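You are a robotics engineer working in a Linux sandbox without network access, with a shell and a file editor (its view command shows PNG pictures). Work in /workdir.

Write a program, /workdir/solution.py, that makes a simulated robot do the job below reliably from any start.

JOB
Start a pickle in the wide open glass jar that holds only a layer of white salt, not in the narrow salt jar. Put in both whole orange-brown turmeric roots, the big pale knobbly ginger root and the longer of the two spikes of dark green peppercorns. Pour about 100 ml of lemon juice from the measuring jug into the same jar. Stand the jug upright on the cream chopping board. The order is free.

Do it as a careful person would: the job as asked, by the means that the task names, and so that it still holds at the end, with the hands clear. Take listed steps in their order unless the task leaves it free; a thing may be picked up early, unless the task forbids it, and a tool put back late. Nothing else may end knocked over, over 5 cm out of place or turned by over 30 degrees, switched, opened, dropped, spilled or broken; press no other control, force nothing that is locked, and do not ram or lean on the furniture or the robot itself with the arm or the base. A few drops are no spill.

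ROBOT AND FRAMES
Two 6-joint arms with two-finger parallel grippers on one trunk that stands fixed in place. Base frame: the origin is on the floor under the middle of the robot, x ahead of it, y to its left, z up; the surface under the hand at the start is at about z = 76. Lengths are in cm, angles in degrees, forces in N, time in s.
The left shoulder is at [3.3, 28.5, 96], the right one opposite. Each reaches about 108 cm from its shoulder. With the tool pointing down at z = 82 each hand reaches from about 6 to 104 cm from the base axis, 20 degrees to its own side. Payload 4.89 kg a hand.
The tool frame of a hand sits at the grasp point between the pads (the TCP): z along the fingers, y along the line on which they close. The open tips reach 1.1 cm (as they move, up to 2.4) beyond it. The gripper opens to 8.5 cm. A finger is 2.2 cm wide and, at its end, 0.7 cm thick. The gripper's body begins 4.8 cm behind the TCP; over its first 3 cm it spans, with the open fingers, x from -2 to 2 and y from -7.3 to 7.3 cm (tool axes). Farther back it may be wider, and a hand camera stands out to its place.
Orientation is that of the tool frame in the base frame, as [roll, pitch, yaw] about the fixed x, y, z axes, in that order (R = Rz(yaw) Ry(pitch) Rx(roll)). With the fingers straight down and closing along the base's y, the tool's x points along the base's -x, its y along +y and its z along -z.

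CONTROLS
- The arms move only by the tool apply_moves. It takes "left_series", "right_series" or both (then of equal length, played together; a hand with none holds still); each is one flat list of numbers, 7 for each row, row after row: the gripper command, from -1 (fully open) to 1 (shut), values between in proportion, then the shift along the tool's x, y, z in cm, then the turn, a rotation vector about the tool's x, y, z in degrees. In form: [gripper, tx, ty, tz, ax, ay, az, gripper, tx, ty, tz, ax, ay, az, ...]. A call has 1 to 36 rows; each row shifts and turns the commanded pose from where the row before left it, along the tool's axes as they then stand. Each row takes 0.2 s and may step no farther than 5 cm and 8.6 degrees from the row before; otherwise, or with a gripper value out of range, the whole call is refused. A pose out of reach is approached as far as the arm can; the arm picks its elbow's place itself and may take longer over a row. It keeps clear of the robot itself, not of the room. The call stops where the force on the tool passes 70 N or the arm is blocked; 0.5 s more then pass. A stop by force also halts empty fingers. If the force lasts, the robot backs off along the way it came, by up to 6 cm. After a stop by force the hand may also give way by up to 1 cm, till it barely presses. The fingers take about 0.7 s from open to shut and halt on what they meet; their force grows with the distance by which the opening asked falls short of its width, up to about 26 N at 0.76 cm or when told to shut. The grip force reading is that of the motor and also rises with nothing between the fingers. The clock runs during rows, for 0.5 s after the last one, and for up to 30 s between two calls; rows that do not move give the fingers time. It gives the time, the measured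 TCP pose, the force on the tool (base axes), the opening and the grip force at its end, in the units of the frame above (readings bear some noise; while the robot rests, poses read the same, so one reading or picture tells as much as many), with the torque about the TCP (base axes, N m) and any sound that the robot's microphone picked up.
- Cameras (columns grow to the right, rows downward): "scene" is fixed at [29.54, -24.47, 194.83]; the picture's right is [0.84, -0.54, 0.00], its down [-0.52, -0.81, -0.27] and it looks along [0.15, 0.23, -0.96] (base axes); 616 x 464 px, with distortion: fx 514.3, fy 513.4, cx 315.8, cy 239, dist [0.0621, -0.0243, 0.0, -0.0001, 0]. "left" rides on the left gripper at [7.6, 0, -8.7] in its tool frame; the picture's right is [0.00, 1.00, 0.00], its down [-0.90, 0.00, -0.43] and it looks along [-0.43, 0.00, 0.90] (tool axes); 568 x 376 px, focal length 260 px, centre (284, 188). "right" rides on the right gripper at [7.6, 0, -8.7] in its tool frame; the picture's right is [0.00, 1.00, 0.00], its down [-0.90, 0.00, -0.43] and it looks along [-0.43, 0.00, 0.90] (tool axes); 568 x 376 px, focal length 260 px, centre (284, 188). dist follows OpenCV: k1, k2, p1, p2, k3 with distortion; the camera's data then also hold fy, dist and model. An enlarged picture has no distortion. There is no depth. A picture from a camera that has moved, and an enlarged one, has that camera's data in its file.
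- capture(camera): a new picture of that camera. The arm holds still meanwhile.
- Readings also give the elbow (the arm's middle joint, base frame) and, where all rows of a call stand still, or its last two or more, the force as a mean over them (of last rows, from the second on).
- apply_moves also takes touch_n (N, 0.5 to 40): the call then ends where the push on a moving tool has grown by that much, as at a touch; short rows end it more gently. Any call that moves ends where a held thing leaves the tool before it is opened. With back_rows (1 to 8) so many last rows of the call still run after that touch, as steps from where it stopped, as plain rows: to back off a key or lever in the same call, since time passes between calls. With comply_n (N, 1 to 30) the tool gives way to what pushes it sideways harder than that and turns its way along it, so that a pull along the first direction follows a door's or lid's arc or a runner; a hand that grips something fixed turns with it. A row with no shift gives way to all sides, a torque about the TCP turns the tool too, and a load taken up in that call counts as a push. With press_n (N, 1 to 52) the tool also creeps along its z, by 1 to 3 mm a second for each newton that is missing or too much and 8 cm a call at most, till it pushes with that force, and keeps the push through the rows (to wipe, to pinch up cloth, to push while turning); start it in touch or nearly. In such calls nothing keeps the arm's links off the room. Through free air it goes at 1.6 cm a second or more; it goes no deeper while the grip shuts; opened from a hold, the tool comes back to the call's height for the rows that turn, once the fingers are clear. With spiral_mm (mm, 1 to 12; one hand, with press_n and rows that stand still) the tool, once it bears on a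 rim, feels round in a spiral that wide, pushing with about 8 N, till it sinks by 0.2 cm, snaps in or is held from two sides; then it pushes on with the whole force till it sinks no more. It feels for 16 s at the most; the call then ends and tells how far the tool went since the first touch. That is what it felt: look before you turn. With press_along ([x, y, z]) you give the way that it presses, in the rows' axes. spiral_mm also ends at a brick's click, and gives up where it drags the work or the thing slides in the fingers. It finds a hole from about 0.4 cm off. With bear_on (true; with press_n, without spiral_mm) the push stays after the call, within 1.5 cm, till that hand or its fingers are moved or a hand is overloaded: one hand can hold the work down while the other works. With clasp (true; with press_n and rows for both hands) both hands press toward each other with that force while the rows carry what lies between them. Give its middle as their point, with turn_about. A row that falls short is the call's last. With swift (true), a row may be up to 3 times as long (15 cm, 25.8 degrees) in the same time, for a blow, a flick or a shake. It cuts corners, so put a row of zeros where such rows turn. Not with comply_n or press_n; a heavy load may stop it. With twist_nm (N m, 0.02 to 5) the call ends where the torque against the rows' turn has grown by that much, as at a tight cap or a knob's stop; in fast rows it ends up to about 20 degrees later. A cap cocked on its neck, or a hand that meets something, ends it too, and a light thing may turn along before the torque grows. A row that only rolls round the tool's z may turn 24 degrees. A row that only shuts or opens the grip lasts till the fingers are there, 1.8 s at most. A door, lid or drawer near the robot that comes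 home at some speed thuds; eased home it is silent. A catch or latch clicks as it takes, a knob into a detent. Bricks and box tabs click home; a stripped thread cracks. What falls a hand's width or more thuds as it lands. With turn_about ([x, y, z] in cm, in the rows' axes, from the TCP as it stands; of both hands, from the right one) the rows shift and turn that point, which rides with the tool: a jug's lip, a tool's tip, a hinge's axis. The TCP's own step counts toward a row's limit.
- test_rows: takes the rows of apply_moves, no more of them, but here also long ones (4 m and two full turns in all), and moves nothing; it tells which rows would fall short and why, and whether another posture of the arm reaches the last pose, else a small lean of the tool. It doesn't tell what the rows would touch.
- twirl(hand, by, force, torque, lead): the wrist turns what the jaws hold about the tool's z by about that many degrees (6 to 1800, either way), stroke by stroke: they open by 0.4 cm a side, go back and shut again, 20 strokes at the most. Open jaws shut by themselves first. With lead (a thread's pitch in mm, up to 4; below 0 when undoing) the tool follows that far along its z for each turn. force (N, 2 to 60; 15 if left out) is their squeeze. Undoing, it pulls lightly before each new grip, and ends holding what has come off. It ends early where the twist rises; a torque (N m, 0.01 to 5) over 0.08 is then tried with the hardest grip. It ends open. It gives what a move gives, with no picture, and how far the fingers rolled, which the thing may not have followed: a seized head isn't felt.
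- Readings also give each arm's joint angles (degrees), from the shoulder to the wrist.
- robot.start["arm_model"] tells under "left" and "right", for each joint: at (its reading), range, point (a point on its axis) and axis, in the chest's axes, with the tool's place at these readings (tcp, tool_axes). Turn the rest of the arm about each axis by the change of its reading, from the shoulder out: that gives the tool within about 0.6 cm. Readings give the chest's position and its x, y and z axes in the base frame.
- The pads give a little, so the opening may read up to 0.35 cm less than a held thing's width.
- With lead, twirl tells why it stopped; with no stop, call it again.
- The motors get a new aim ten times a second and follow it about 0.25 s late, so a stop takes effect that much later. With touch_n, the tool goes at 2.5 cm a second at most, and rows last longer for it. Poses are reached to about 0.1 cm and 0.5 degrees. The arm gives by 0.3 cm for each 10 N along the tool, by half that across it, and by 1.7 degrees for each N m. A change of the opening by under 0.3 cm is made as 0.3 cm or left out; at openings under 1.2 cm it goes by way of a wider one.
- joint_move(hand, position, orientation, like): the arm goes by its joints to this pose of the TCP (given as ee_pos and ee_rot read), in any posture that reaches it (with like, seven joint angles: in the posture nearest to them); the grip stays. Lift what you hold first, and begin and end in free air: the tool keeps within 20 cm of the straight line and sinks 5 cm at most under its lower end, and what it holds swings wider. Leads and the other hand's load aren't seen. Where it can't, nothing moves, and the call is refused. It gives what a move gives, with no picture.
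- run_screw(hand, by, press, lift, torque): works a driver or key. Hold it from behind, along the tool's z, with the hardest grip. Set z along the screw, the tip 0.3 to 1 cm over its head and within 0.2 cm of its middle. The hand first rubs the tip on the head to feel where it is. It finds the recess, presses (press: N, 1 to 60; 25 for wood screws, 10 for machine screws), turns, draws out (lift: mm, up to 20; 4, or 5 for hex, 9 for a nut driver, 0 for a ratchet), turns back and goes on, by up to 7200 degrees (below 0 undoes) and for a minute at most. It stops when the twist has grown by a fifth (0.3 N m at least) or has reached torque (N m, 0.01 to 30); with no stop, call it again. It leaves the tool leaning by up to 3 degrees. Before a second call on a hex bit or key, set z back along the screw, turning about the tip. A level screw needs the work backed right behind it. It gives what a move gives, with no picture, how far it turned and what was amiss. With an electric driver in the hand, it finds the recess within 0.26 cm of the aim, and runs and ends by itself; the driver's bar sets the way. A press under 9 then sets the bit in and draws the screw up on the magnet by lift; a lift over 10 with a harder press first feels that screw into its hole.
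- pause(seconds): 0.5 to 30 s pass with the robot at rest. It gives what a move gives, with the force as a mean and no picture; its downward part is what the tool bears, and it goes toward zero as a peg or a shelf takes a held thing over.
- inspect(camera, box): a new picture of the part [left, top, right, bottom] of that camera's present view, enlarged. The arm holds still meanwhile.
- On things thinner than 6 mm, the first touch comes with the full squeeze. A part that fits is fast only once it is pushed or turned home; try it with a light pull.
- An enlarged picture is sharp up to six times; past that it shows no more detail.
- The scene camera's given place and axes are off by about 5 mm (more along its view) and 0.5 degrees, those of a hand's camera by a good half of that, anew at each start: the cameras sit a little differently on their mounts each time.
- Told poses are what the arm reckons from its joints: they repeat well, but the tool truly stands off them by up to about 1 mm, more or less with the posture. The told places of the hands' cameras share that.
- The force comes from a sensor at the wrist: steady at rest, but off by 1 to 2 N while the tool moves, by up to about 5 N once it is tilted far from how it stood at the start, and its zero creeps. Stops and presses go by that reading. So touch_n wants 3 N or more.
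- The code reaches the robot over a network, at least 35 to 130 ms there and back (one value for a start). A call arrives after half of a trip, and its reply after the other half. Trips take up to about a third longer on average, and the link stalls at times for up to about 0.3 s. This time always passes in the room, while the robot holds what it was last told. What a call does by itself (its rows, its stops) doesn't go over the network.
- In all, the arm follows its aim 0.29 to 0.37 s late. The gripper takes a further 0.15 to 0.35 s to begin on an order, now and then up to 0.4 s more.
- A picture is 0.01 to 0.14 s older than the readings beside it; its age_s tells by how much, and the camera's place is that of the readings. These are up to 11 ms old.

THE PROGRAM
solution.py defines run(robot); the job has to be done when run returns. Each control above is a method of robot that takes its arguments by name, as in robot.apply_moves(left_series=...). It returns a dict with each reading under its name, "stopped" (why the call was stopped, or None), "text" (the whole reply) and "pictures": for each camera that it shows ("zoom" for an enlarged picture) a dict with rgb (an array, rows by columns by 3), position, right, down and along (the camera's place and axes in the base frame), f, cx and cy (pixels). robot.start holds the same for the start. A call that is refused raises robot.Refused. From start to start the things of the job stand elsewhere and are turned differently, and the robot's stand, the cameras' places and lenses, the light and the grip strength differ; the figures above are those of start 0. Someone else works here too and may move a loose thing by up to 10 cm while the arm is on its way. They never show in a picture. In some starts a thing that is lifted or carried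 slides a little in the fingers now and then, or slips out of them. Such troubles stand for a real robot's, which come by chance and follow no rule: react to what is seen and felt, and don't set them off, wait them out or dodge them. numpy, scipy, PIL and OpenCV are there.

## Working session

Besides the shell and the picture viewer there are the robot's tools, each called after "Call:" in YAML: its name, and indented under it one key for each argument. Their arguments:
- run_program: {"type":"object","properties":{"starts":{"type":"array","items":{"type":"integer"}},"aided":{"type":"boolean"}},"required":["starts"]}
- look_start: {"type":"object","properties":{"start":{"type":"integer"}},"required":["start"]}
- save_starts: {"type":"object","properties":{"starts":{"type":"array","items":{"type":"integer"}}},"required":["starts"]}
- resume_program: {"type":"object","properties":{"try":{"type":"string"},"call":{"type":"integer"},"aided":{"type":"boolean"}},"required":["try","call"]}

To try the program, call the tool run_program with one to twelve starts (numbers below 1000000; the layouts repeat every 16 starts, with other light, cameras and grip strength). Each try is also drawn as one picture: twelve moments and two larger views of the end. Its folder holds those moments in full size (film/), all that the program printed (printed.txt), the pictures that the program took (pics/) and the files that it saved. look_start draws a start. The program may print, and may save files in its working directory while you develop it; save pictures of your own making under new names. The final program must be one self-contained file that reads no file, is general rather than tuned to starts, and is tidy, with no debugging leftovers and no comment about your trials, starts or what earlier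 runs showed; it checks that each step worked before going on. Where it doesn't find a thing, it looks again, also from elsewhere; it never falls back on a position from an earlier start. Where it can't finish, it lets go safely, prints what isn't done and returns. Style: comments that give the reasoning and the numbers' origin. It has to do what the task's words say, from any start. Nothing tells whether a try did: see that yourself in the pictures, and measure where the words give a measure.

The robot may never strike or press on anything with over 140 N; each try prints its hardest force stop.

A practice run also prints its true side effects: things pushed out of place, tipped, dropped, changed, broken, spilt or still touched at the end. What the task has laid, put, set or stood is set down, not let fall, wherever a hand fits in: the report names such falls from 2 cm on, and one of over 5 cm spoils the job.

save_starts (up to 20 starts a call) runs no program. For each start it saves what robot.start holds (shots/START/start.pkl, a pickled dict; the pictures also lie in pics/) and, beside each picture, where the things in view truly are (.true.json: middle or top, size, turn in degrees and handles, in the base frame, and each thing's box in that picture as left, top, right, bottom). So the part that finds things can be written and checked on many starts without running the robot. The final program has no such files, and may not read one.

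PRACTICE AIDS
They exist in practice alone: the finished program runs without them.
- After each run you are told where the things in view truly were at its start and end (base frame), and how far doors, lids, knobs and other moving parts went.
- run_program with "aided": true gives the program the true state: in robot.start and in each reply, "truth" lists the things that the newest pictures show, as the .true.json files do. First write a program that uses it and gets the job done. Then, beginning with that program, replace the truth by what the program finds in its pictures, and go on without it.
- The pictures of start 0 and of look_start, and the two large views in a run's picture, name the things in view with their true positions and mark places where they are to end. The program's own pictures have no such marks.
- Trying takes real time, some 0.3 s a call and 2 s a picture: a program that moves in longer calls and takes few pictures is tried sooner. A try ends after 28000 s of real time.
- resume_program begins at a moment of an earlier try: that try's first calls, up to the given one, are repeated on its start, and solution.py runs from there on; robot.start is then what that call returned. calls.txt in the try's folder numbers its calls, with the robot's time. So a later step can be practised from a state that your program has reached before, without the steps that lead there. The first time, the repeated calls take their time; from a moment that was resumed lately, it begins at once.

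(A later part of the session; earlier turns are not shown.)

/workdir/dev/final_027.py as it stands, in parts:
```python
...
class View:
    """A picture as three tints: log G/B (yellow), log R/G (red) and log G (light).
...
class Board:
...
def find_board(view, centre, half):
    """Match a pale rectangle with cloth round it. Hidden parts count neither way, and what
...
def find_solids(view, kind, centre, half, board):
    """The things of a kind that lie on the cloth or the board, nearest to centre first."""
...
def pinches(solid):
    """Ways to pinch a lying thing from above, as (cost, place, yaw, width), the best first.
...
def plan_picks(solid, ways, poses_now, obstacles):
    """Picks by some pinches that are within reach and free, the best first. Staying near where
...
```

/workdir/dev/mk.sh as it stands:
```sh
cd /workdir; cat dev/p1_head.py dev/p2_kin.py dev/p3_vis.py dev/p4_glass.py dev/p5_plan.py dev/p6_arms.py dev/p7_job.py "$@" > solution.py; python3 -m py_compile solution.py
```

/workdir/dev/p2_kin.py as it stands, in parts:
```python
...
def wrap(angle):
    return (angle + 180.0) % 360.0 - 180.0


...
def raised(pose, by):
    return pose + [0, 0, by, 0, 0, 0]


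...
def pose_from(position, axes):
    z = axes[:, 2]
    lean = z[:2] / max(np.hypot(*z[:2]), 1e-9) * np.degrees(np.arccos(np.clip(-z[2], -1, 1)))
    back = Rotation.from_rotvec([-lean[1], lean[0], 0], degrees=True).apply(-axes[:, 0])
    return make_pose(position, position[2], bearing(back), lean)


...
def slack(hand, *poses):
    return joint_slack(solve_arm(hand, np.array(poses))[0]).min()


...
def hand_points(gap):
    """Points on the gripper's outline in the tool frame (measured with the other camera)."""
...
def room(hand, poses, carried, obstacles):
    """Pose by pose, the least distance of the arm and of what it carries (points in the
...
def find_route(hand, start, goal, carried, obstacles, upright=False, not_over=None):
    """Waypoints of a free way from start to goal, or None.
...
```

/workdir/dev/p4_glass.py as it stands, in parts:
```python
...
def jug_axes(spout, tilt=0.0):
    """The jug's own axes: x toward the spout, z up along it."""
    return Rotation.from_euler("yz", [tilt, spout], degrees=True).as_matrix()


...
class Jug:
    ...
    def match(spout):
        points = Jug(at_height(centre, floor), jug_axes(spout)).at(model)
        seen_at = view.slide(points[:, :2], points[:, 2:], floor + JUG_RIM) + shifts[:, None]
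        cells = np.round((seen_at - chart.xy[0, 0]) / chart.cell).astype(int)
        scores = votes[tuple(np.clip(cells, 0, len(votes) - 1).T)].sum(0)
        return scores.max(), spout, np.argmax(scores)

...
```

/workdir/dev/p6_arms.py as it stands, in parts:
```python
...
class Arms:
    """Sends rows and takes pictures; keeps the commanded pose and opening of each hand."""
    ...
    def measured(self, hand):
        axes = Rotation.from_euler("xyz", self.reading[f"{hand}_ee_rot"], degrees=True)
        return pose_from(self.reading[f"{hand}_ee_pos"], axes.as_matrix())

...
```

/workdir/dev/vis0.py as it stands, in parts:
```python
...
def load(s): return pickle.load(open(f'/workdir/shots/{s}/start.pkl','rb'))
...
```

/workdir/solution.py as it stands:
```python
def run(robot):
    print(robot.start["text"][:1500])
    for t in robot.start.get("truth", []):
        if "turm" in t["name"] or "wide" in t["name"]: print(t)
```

Call:
resume_program:
  try: "027_start78"
  call: 95
  aided: true

```text
start 78: the program ran to its end; ended at 181 s after 0 calls; force stops 0; side effects: none; picture: runs/028_start78/film.png
truly, at the start (base frame, cm): turmeric root middle [41.6, -27.4, 76.8], turned 111.0 degrees; wide jar middle [60.0, 21.6, 83.6], turned 86.0 degrees; turmeric root middle [36.8, -15.3, 76.8], turned -156.0 degrees; ginger root middle [61.1, 4.1, 77.4], turned -55.0 degrees; green pepper spike middle [85.8, -12.3, 77.4], turned 68.0 degrees; measuring jug middle [39.7, 5.4, 81.8], turned 22.0 degrees; chopping board top [84.8, -12.8, 76.8], turned 88.0 degrees; orange lid middle [73.0, -44.0, 88.9], turned 90.0 degrees; small pickle jar middle [73.0, -44.0, 82.9], turned 90.0 degrees
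truly, at the end (base frame, cm): turmeric root middle [62.6, 22.8, 78.1], turned 85.0 degrees; wide jar middle [60.0, 21.6, 83.6], turned 86.0 degrees; turmeric root middle [52.4, 17.1, 76.8], turned -4.0 degrees; ginger root middle [61.1, 4.1, 77.4], turned -55.0 degrees; green pepper spike middle [85.8, -12.3, 77.4], turned 68.0 degrees; measuring jug middle [39.7, 5.4, 81.8], turned 22.0 degrees; chopping board top [84.8, -12.8, 76.8], turned 88.0 degrees; green pepper spike middle [69.5, -7.2, 76.5], turned 90.0 degrees; lighter middle [85.6, 15.1, 76.6], turned 68.0 degrees; gold lid middle [87.9, 4.8, 76.5], turned 110.0 degrees; chopping board middle [86.3, -12.8, 76.4], turned 88.0 degrees
time_s: 181.3
left_ee_pos: [51.32, 14.55, 80.9]
left_ee_rot: [-180.0, 19.8, -100.0]
left_force: [1.1, 0.9, -1.7]
left_mean force: [1.15, 0.89, -1.46]
left_wrist_torque: [-0.06, 0.13, 0.05]
left_finger_gap: 2.48
left_grip_force: 0.1
left_joint angles: [25.3, 26.5, 0.0, 112.1, 133.2, 109.1, 106.1]
left_elbow: [22.91, 33.31, 133.99]
right_ee_pos: [36.06, -61.99, 118.06]
right_ee_rot: [-179.9, -0.2, -179.9]
right_force: [-0.1, -0.4, 0.0]
right_mean force: [0.08, -0.52, -0.14]
right_wrist_torque: [0.05, 0.01, 0.0]
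right_finger_gap: 8.53
right_grip_force: 0.1
right_joint angles: [-55.2, -20.8, 0.0, 101.2, 80.4, 90.3, -55.2]
right_elbow: [-1.98, -29.19, 135.71]
left joints allow a turn about the tool's z of: [280.0, -70.0]
chest position: [-0.0, 0.01, 96.0]
chest axes: [[1.0, 0.0, 0.0], [0.0, 1.0, 0.0], [0.0, 0.0, 1.0]]
{'name': 'turmeric root', 'centre': [62.6, 22.8, 78.1], 'size': [3.6, 5.2, 1.7], 'yaw': 85.0, 'tilt': 6, 'foot_top_z': [76.9, 79.2]}
{'name': 'wide jar', 'centre': [60.0, 21.6, 83.6], 'size': [12.1, 12.1, 15.2], 'yaw': 86.0, 'tilt': 0, 'foot_top_z': [76.0, 91.2]}
{'name': 'turmeric root', 'centre': [52.4, 17.1, 76.8], 'size': [3.4, 4.6, 1.6], 'yaw': -4.0, 'tilt': 7, 'foot_top_z': [75.7, 77.9]}
```

```bash
cd /workdir && cp dev/final_027.py solution.py && cat > dev/replay78.py <<'EOF'
import sys,glob,json,cv2,numpy as np
np.set_printoptions(precision=2,suppress=True)
sys.path.insert(0,'/workdir'); import solution as S
def view(d,i):
    f=glob.glob(f'{d}/pics/{i:03d}_*.png')[0]; c=json.load(open(f[:-3]+'json'))
    c={k:(np.array(v,float) if isinstance(v,list) else v) for k,v in c.items()}; c['rgb']=cv2.imread(f)[...,::-1].copy()
    return S.View(c)
d='runs/027_start78'
board=S.Board(np.array([84.8,-12.8]),88)
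for i in (100,103,109,113,134,137,309,312):
    v=view(d,i); b=S.find_board(v,board.centre,12)
    ss=S.find_solids(v,'turmeric',np.array([52.4,17.1]),14,board)
    print(i,v.position,b,[(s.centre,s.floor,len(s.points)) for s in ss])
    for s in ss[:1]:
        ways=S.pinches(s)
        ps=S.plan_picks(s,ways[:80],S.PARKED,[(60,21.6,S.JAR_RADIUS,S.JAR_RIM)])
        print('   best ways',[(round(w[0],1),w[1],w[2],round(w[3],1)) for w in ways[:2]])
        print('   picks',len(ps),[(p.hand,p.grasp,round(p.load.width,1)) for p in ps[:3]])
        ps=S.plan_picks(s,ways[80:600:3],S.PARKED,[(60,21.6,S.JAR_RADIUS,S.JAR_RIM)])
        print('   picks2',len(ps),[(p.hand,p.grasp,round(p.load.width,1)) for p in ps[:3]])
EOF
python3 dev/replay78.py
```

```text
100 [ 58.35  19.98 105.22] None [(array([51.84, 16.96]), 76.0, 845)]
   best ways [(np.float64(4.6), array([52.11, 16.9 ]), 80, np.float64(2.0)), (np.float64(4.7), array([51.4 , 15.57]), 60, np.float64(1.3))]
   picks 20 [('left', array([50.79, 15.01, 78.73, 12.86, 15.32, 50.  ]), np.float64(1.3)), ('right', array([50.79, 15.01, 78.73, 12.86, 15.32, 50.  ]), np.float64(1.3)), ('left', array([50.97, 14.88, 78.73, 10.  , 17.32, 60.  ]), np.float64(1.2))]
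   picks2 8 [('left', array([50.77, 15.38, 78.73, 15.32, 12.86, 40.  ]), np.float64(1.6)), ('right', array([50.77, 15.38, 78.73, 15.32, 12.86, 40.  ]), np.float64(1.6)), ('left', array([50.64, 16.63, 78.67, 17.32, 10.  , 30.  ]), np.float64(3.7))]
103 [ 67.44  24.04 105.22] None [(array([52.41, 16.85]), 76.0, 588)]
   best ways [(np.float64(2.8), array([52.3 , 16.92]), -130, np.float64(1.4)), (np.float64(2.9), array([52.28, 16.9 ]), 50, np.float64(1.4))]
   picks 8 [('left', array([51.19, 15.45, 78.73, 12.86, 15.32, 50.  ]), np.float64(1.1)), ('right', array([51.19, 15.45, 78.73, 12.86, 15.32, 50.  ]), np.float64(1.1)), ('left', array([51.07, 15.28, 78.73, 12.86, 15.32, 50.  ]), np.float64(1.1))]
   picks2 4 [('left', array([51.07, 15.65, 78.73, 15.32, 12.86, 40.  ]), np.float64(1.4)), ('right', array([51.07, 15.65, 78.73, 15.32, 12.86, 40.  ]), np.float64(1.4)), ('left', array([51.  , 15.91, 78.73, 17.32, 10.  , 30.  ]), np.float64(1.8))]
109 [ 43.43  17.38 105.29] None [(array([52.01, 17.14]), 76.0, 1118)]
   best ways [(np.float64(5.1), array([51.22, 15.37]), 60, np.float64(1.3)), (np.float64(5.2), array([51.14, 15.44]), 50, np.float64(1.3))]
   picks 26 [('left', array([50.75, 14.97, 78.73, 12.86, 15.32, 50.  ]), np.float64(1.3)), ('right', array([50.75, 14.97, 78.73, 12.86, 15.32, 50.  ]), np.float64(1.3)), ('left', array([50.91, 14.83, 78.73, 10.  , 17.32, 60.  ]), np.float64(1.3))]
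   picks2 6 [('left', array([50.67, 15.42, 78.73, 15.32, 12.86, 40.  ]), np.float64(1.8)), ('right', array([50.67, 15.42, 78.73, 15.32, 12.86, 40.  ]), np.float64(1.8)), ('left', array([50.3 , 16.34, 78.67, 17.32, 10.  , 30.  ]), np.float64(3.7))]
113 [50.11  7.17 97.08] None [(array([52.08, 16.99]), 76.0, 1114)]
   best ways [(np.float64(5.1), array([51.23, 15.25]), 60, np.float64(1.3)), (np.float64(5.5), array([51.47, 15.37]), 70, np.float64(1.4))]
   picks 26 [('left', array([50.93, 14.71, 78.73, 10.  , 17.32, 60.  ]), np.float64(1.3)), ('right', array([50.93, 14.71, 78.73, 10.  , 17.32, 60.  ]), np.float64(1.3)), ('left', array([51.03, 14.88, 78.73, 10.  , 17.32, 60.  ]), np.float64(1.3))]
   picks2 8 [('left', array([50.61, 15.09, 78.73, 15.32, 12.86, 40.  ]), np.float64(1.6)), ('right', array([50.61, 15.09, 78.73, 15.32, 12.86, 40.  ]), np.float64(1.6)), ('left', array([50.58, 16.1 , 78.67, 15.32, 12.86, 40.  ]), np.float64(3.2))]
134 [ 43.68  17.65 105.31] None [(array([52.24, 17.39]), 76.0, 1139)]
   best ways [(np.float64(5.1), array([51.62, 15.54]), 60, np.float64(1.3)), (np.float64(5.1), array([51.78, 15.67]), 70, np.float64(1.3))]
   picks 8 [('left', array([51.31, 15.01, 78.73, 10.  , 17.32, 60.  ]), np.float64(1.3)), ('right', array([51.31, 15.01, 78.73, 10.  , 17.32, 60.  ]), np.float64(1.3)), ('left', array([51.49, 14.91, 78.73,  6.84, 18.79, 70.  ]), np.float64(1.3))]
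   picks2 10 [('left', array([50.95, 15.47, 78.73, 15.32, 12.86, 40.  ]), np.float64(1.9)), ('right', array([50.95, 15.47, 78.73, 15.32, 12.86, 40.  ]), np.float64(1.9)), ('left', array([50.77, 16.03, 78.67, 15.32, 12.86, 40.  ]), np.float64(3.0))]
137 [50.33  7.2  97.13] None [(array([52.28, 17.22]), 76.0, 1107)]
   best ways [(np.float64(5.2), array([51.68, 15.39]), 70, np.float64(1.3)), (np.float64(5.2), array([51.59, 15.43]), 60, np.float64(1.3))]
   picks 10 [('left', array([51.47, 14.81, 78.73,  6.84, 18.79, 70.  ]), np.float64(1.3)), ('right', array([51.47, 14.81, 78.73,  6.84, 18.79, 70.  ]), np.float64(1.3)), ('left', array([51.28, 14.9 , 78.73, 10.  , 17.32, 60.  ]), np.float64(1.3))]
   picks2 8 [('left', array([51.19, 15.26, 78.73, 12.86, 15.32, 50.  ]), np.float64(1.6)), ('right', array([51.19, 15.26, 78.73, 12.86, 15.32, 50.  ]), np.float64(1.6)), ('left', array([51.09, 15.62, 78.72, 12.86, 15.32, 50.  ]), np.float64(2.2))]
309 [ 44.45  15.45 104.69] None [(array([52.42, 17.71]), 76.0, 1167)]
   best ways [(np.float64(5.2), array([51.93, 15.76]), 70, np.float64(1.3)), (np.float64(5.3), array([52.  , 15.95]), 70, np.float64(1.3))]
   picks 0 []
   picks2 2 [('left', array([50.7 , 16.9 , 78.67, 17.32, 10.  , 30.  ]), np.float64(4.2)), ('right', array([50.7 , 16.9 , 78.67, 17.32, 10.  , 30.  ]), np.float64(4.2))]
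312 [45.26 11.04 96.41] None [(array([52.38, 17.59]), 76.0, 1160)]
   best ways [(np.float64(5.3), array([51.9 , 15.66]), 70, np.float64(1.3)), (np.float64(5.5), array([52.09, 15.83]), 80, np.float64(1.4))]
   picks 2 [('left', array([51.27, 15.44, 78.73, 12.86, 15.32, 50.  ]), np.float64(1.7)), ('right', array([51.27, 15.44, 78.73, 12.86, 15.32, 50.  ]), np.float64(1.7))]
   picks2 0 []
```

```bash
cd /workdir && cat > dev/replay78b.py <<'EOF'
import sys,numpy as np
np.set_printoptions(precision=2,suppress=True,linewidth=200)
sys.path.insert(0,'/workdir'); import solution as S
from solution import *
from scipy.spatial.transform import Rotation
jug=Jug(np.array([39.7,5.4,76.]),jug_axes(22+180),4)
for sp in (22,202):
  jug=Jug(np.array([39.7,5.4,76.]),jug_axes(sp),4)
  obs=[(60,21.6,JAR_RADIUS,JAR_RIM)]
  for along, radius in ((0.4, JUG_LIP - 0.4), (2 - JUG_HANDLE, 2.0)):
    x, y, top = jug.at([along, 0, JUG_RIM]); obs.append((x,y,radius,top))
  p=pose_from(np.array([51.32,14.55,80.9]),Rotation.from_euler('xyz',[-180,19.8,-100],degrees=True).as_matrix())
  for up in (0,3,6,9,12,15):
    q=raised(p,up)
    print(sp,up,q,room('left',q[None],hand_points(OPEN),obs),room('left',q[None],hand_points(2.5),obs),slack('left',q),find_route('left',q,PARKED['left'],hand_points(OPEN),obs) is not None)
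EOF
python3 dev/replay78b.py
```

```text
22 0 [51.32 14.55 80.9   3.44 19.5  80.  ] [1.38] [2.17] 42.91774544052612 False
22 3 [51.32 14.55 83.9   3.44 19.5  80.  ] [1.38] [2.27] 44.039280396865436 False
22 6 [51.32 14.55 86.9   3.44 19.5  80.  ] [1.38] [2.27] 45.48119576816569 False
22 9 [51.32 14.55 89.9   3.44 19.5  80.  ] [1.38] [2.27] 47.23567325566937 True
22 12 [51.32 14.55 92.9   3.44 19.5  80.  ] [1.73] [2.35] 49.29487850926276 True
22 15 [51.32 14.55 95.9   3.44 19.5  80.  ] [4.27] [3.77] 51.65179665450469 True
202 0 [51.32 14.55 80.9   3.44 19.5  80.  ] [1.19] [1.19] 42.91774544052612 False
202 3 [51.32 14.55 83.9   3.44 19.5  80.  ] [1.38] [2.27] 44.039280396865436 False
202 6 [51.32 14.55 86.9   3.44 19.5  80.  ] [1.38] [2.27] 45.48119576816569 False
202 9 [51.32 14.55 89.9   3.44 19.5  80.  ] [1.38] [2.27] 47.23567325566937 True
202 12 [51.32 14.55 92.9   3.44 19.5  80.  ] [1.73] [2.35] 49.29487850926276 True
202 15 [51.32 14.55 95.9   3.44 19.5  80.  ] [4.27] [3.77] 51.65179665450469 True
```

```bash
cd /workdir && python3 - <<'EOF'
import glob,re,collections,numpy as np
T=collections.defaultdict(list)
for f in sorted(glob.glob('runs/0[12]*_start*/log.txt')):
    if int(f[5:8])<18: continue
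    L=open(f).read().split('\n')
    for i,l in enumerate(L):
        m=re.match(r'\[\d+\] pick (\w+) (\w+) \[(.*?)\] ([\d.]+)',l)
        if not m: continue
        g=np.array(m[3].split(),float); lean=round(float(g[3]*np.cos(np.radians(g[5]))+g[4]*np.sin(np.radians(g[5]))))
        out='?'
        for k in L[i+1:i+25]:
            if k.startswith('Trouble'): out=k[9:60]; break
            if 'new area' in k: out='ok'
            if ' pick ' in k or ' jug ' in k: break
        T[m[1],lean].append((out,f[5:16]))
for k in sorted(T):
    c=collections.Counter(o for o,_ in T[k]); print(k,dict(c)); print('      ',[s for o,s in T[k] if o!='ok' and 'turned' not in o])
EOF
```

```text
('ginger', 0) {'ok': 23, 'the ginger did not come up with the hand.': 1, 'the ginger turned in the fingers.': 8, 'there is no free way for the left arm.': 1, 'the jar is not in sight.': 3, 'the fingers met something above the ginger.': 1}
       ['019_start41', '019_start46', '019_start47', '025_start53', '026_start59', '026_start59']
('spike', 0) {'ok': 23, 'the jar is not in sight.': 2, 'the spike does not show in the jar.': 1, 'the spike did not come up with the hand.': 1, 'no hand can take the ginger to the jar.': 1}
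       ['019_start41', '019_start41', '019_start48', '025_start47', '025_start52']
('turmeric', 0) {'ok': 39, 'the turmeric does not show in the jar.': 1, 'the turmeric is not where it was after each look.': 1, 'the fingers met something above the turmeric.': 1}
       ['019_start43', '025_start50', '025_start50']
('turmeric', 20) {'ok': 7}
       []
```

```bash
cd /workdir && cat > solution.py <<'EOF'
def run(robot):
    print("\n".join(l for l in robot.start["text"].split("\n") if not l.startswith(("right","chest")))[:900])
    for t in robot.start.get("truth", []):
        if "turm" in t["name"]: print(t)
EOF
```

```text
(no output)
```

Call:
resume_program:
  try: "027_start78"
  call: 93
  aided: true

```text
start 78: the program ran to its end; ended at 178 s after 0 calls; force stops 0; side effects: turmeric root is still touched; picture: runs/029_start78/film.png
truly, at the start (base frame, cm): turmeric root middle [41.6, -27.4, 76.8], turned 111.0 degrees; wide jar middle [60.0, 21.6, 83.6], turned 86.0 degrees; turmeric root middle [36.8, -15.3, 76.8], turned -156.0 degrees; ginger root middle [61.1, 4.1, 77.4], turned -55.0 degrees; green pepper spike middle [85.8, -12.3, 77.4], turned 68.0 degrees; measuring jug middle [39.7, 5.4, 81.8], turned 22.0 degrees; chopping board top [84.8, -12.8, 76.8], turned 88.0 degrees; orange lid middle [73.0, -44.0, 88.9], turned 90.0 degrees; small pickle jar middle [73.0, -44.0, 82.9], turned 90.0 degrees
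truly, at the end (base frame, cm): turmeric root middle [62.6, 22.8, 78.1], turned 85.0 degrees; wide jar middle [60.0, 21.6, 83.6], turned 86.0 degrees; turmeric root middle [52.3, 17.0, 76.8], turned -4.0 degrees; ginger root middle [61.1, 4.1, 77.4], turned -55.0 degrees; green pepper spike middle [85.8, -12.3, 77.4], turned 68.0 degrees; measuring jug middle [39.7, 5.4, 81.8], turned 22.0 degrees; chopping board top [84.8, -12.8, 76.8], turned 88.0 degrees; green pepper spike middle [69.5, -7.2, 76.5], turned 90.0 degrees; lighter middle [85.6, 15.1, 76.6], turned 68.0 degrees; gold lid middle [87.9, 4.8, 76.5], turned 110.0 degrees; chopping board middle [86.3, -12.8, 76.4], turned 88.0 degrees
time_s: 178.4
left_ee_pos: [51.31, 14.56, 79.41]
left_ee_rot: [-180.0, 19.9, -100.0]
left_force: [1.8, 1.4, -0.2]
left_mean force: [1.83, 1.56, -0.06]
left_wrist_torque: [-0.21, 0.23, 0.09]
left_finger_gap: 0.0
left_grip_force: 34.2
left_joint angles: [25.3, 28.2, 0.0, 112.5, 135.3, 109.1, 106.1]
left_elbow: [23.91, 32.81, 133.49]
left joints allow a turn about the tool's z of: [280.0, -70.0]
{'name': 'turmeric root', 'centre': [62.6, 22.8, 78.1], 'size': [3.6, 5.2, 1.7], 'yaw': 85.0, 'tilt': 6, 'foot_top_z': [76.9, 79.2]}
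{'name': 'turmeric root', 'centre': [52.3, 17.0, 76.8], 'size': [3.4, 4.6, 1.6], 'yaw': -4.0, 'tilt': 3, 'foot_top_z': [75.8, 77.7]}
```

```bash
cd /workdir && cp dev/final_027.py solution.py
```

```text
(no output)
```

```bash
cd /workdir && python3 - <<'EOF'
import glob,json,numpy as np
np.set_printoptions(precision=2,suppress=True)
for d in sorted(glob.glob('runs/027_start*')):
    row=[]
    for f in sorted(glob.glob(d+'/pics/*.json')):
        if 'scene' in f or '/000_' in f: continue
        c=json.load(open(f)); 
        row.append(f"{f.split('/')[-1][:5]}:{c['position'][2]:.2f}")
    print(d[-7:],' '.join(row))
EOF
sed -n 36,85p runs/027_start78/calls.txt | tr '\n' ';'
```

```text
start64 008_z:112.90 011_z:112.88 015_z:112.85 021_z:112.81 025_z:112.84 028_z:110.06 033_r:104.50 039_l:96.25 049_z:112.99 059_z:113.12 063_l:104.83 068_r:96.09 079_z:112.81 088_z:112.94 092_r:104.70 097_l:97.21 107_z:113.16 116_z:113.14 120_l:104.91 123_l:96.35 132_z:113.12 142_z:113.04 145_z:110.36 147_z:110.36 150_l:100.95 159_z:112.57 167_l:102.70 177_z:109.12 181_z:109.09 184_l:101.63 192_z:112.55 200_l:102.51 209_z:109.15 213_z:109.09 215_z:109.09 217_z:109.09 219_l:109.09
start65 008_z:112.94 011_z:112.97 015_z:112.94 021_z:112.81 025_z:112.83 028_z:110.09 032_r:104.60 035_r:96.08 047_z:112.77 057_z:112.73 061_r:104.58 065_r:96.09 075_z:112.89 085_z:112.91 088_r:105.03 092_r:97.04 102_z:112.99 112_z:113.01 115_r:104.77 120_l:96.24 129_z:113.04 138_z:112.93 142_z:110.28 145_z:110.29 148_l:100.83 157_z:112.46 172_z:110.16 175_z:110.14 179_l:100.78 187_z:112.45 201_z:110.21 204_z:110.22 207_z:110.22 209_z:110.22 211_l:110.22 215_r:100.73 224_r:102.53 234_z:110.15 237_z:110.15 239_r:110.15
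start68 008_z:112.83 011_z:112.88 015_z:112.89 021_z:112.37 025_z:113.24 029_z:110.17 032_r:104.65 038_l:96.13 048_z:112.96 058_z:112.86 062_l:104.68 066_l:96.11 076_z:112.74 085_z:112.87 090_r:104.63 094_r:96.94 104_z:113.46 113_z:113.26 117_r:104.56 120_r:95.99 131_z:113.45 140_z:113.45 143_z:110.17 146_z:110.18 151_l:100.82 160_z:112.43 176_z:110.14 179_z:110.23 182_l:100.75 191_z:112.40 206_z:110.20 209_z:110.20 211_z:110.20 213_z:110.20 215_l:110.20 220_r:100.88 229_r:102.54 238_z:110.17 241_z:109.55 243_r:109.55
start69 008_z:112.87 011_z:112.88 015_z:112.94 021_z:112.33 025_z:113.28 028_z:110.25 032_r:104.68 038_l:96.28 049_z:112.94 059_z:112.94 063_l:104.77 067_l:96.58 077_z:113.11 087_z:112.99 090_l:105.00 095_r:97.06 105_z:113.41 115_z:113.29 118_r:104.77 123_l:96.23 133_z:113.13 142_z:112.99 145_z:110.39 148_z:110.37 152_l:100.96 160_z:112.50 170_l:102.68 180_z:110.62 183_z:110.57 185_z:110.57 187_z:110.57 189_l:110.57
start70 008_z:113.01 011_z:112.99 015_z:112.91 021_z:112.31 025_z:113.24 028_z:110.16 032_r:104.66 038_l:96.29 048_z:113.00 058_z:113.06 062_l:104.84 066_l:96.39 076_z:113.10 086_z:113.17 089_l:105.00 093_l:97.29 106_z:112.96 110_z:110.25 113_l:104.77 117_l:97.09 126_z:112.99 136_z:112.93 139_l:104.67 142_l:96.12 152_z:112.96 161_z:113.01 164_z:110.36 167_z:110.36 171_l:100.91 179_z:112.60 187_l:102.68 197_z:109.17 200_z:109.17 203_z:109.17 205_z:109.17 207_l:109.17
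start78 008_z:113.00 011_z:113.00 015_z:113.01 021_z:112.84 025_z:112.84 028_z:110.13 032_r:104.64 038_l:96.42 048_z:113.23 058_z:113.21 066_z:113.30 069_z:110.62 073_l:105.15 077_l:96.60 087_z:113.36 096_z:113.42 100_l:105.22 103_l:105.22 109_l:105.29 113_l:97.08 127_z:113.50 130_z:110.86 134_l:105.31 137_l:97.13 151_z:113.63 154_z:110.88 158_l:103.96 162_r:96.98 172_z:112.87 181_z:112.83 184_r:104.61 189_l:96.99 201_z:113.01 204_z:110.33 207_l:104.76 211_l:96.12 220_z:113.00 228_z:112.90 232_z:110.09 235_z:110.12 238_l:100.72 246_z:112.38 260_z:113.09 263_z:110.16 266_z:110.15 268_z:110.15 271_l:100.91 279_z:112.68 287_l:102.87 297_z:109.13 300_z:109.15 302_z:109.15 304_z:109.15 306_l:109.15 309_l:104.69 312_l:96.41 321_z:112.92 329_z:113.01
36 76.0 s pause;37 76.1 s inspect;38 77.5 s apply_moves;39 81.3 s apply_moves;40 83.0 s apply_moves;41 84.5 s apply_moves;42 86.4 s apply_moves;43 87.6 s apply_moves;44 88.7 s pause;45 88.7 s inspect;46 89.9 s apply_moves;47 94.5 s apply_moves;48 94.5 s capture;49 99.1 s apply_moves;50 100.2 s pause;51 100.2 s inspect;52 102.7 s apply_moves;53 103.8 s pause;54 103.9 s inspect;55 106.6 s apply_moves;56 107.7 s pause;57 107.7 s capture;58 114.4 s apply_moves;59 115.5 s pause;60 115.6 s capture;61 118.5 s apply_moves;62 123.0 s apply_moves;63 125.0 s apply_moves;64 127.0 s apply_moves;65 128.9 s apply_moves;66 133.1 s apply_moves;67 134.2 s pause;68 134.3 s inspect;69 136.1 s apply_moves;70 140.0 s apply_moves;71 141.5 s apply_moves;72 143.1 s apply_moves;73 145.0 s apply_moves;74 146.5 s apply_moves;75 147.6 s pause;76 147.7 s inspect;77 149.3 s apply_moves;78 150.4 s pause;79 150.4 s capture;80 152.2 s apply_moves;81 153.2 s pause;82 153.3 s capture;83 158.6 s apply_moves;84 158.6 s capture;85 161.9 s apply_moves;
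```

```bash
cd /workdir && cat > dev/exp5.py <<'EOF'

_play2=Arms.play
DR={}
def play(self,hand,poses,**o):
    before=self.measured(hand)-poses[0]; before[5]=wrap(before[5])
    ok=_play2(self,hand,poses,**o); d=self.measured(hand)-poses[-1]; d[5]=wrap(d[5])
    print('  drift',hand[0],f"{self.reading['time_s']:.0f}",sys._getframe(1).f_code.co_name,len(poses)-1,o,ok,'before',before,'after',d)
    return ok
Arms.play=play
EOF
sh dev/mk.sh dev/shim.py dev/exp5.py
```

```text
(no output)
```

Call:
run_program:
  starts: [78]
  aided: true

```text
start 78: the program ran to its end; ended at 487 s after 239 calls; force stops 0; side effects: none; picture: runs/030_start78/film.png
truly, at the start (base frame, cm): turmeric root middle [41.6, -27.4, 76.8], turned 111.0 degrees; wide jar middle [60.0, 21.6, 83.6], turned 86.0 degrees; turmeric root middle [36.8, -15.3, 76.8], turned -156.0 degrees; ginger root middle [61.1, 4.1, 77.4], turned -55.0 degrees; green pepper spike middle [85.8, -12.3, 77.4], turned 68.0 degrees; measuring jug middle [39.7, 5.4, 81.8], turned 22.0 degrees; chopping board top [84.8, -12.8, 76.8], turned 88.0 degrees; orange lid middle [73.0, -44.0, 88.9], turned 90.0 degrees; small pickle jar middle [73.0, -44.0, 82.9], turned 90.0 degrees
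truly, at the end (base frame, cm): wide jar middle [60.0, 21.6, 83.6], turned 86.0 degrees; turmeric root middle [60.8, 25.3, 77.4], turned 68.0 degrees; ginger root middle [58.3, 23.0, 81.6], turned 150.0 degrees; measuring jug middle [78.1, -11.2, 82.6], turned 114.0 degrees; chopping board top [84.8, -12.8, 76.8], turned 88.0 degrees
truly, parts that move: lighter button slides from 0 (shut) to 4 (open) mm: -0 at the start, -0 to -0 on the way, -0 at the end
Trouble: the ginger turned in the fingers.
Trouble: the fingers are not flat on the jug's handle and wall.
Done; 101 ml of juice were poured. 820 s real 32 s cpu
```

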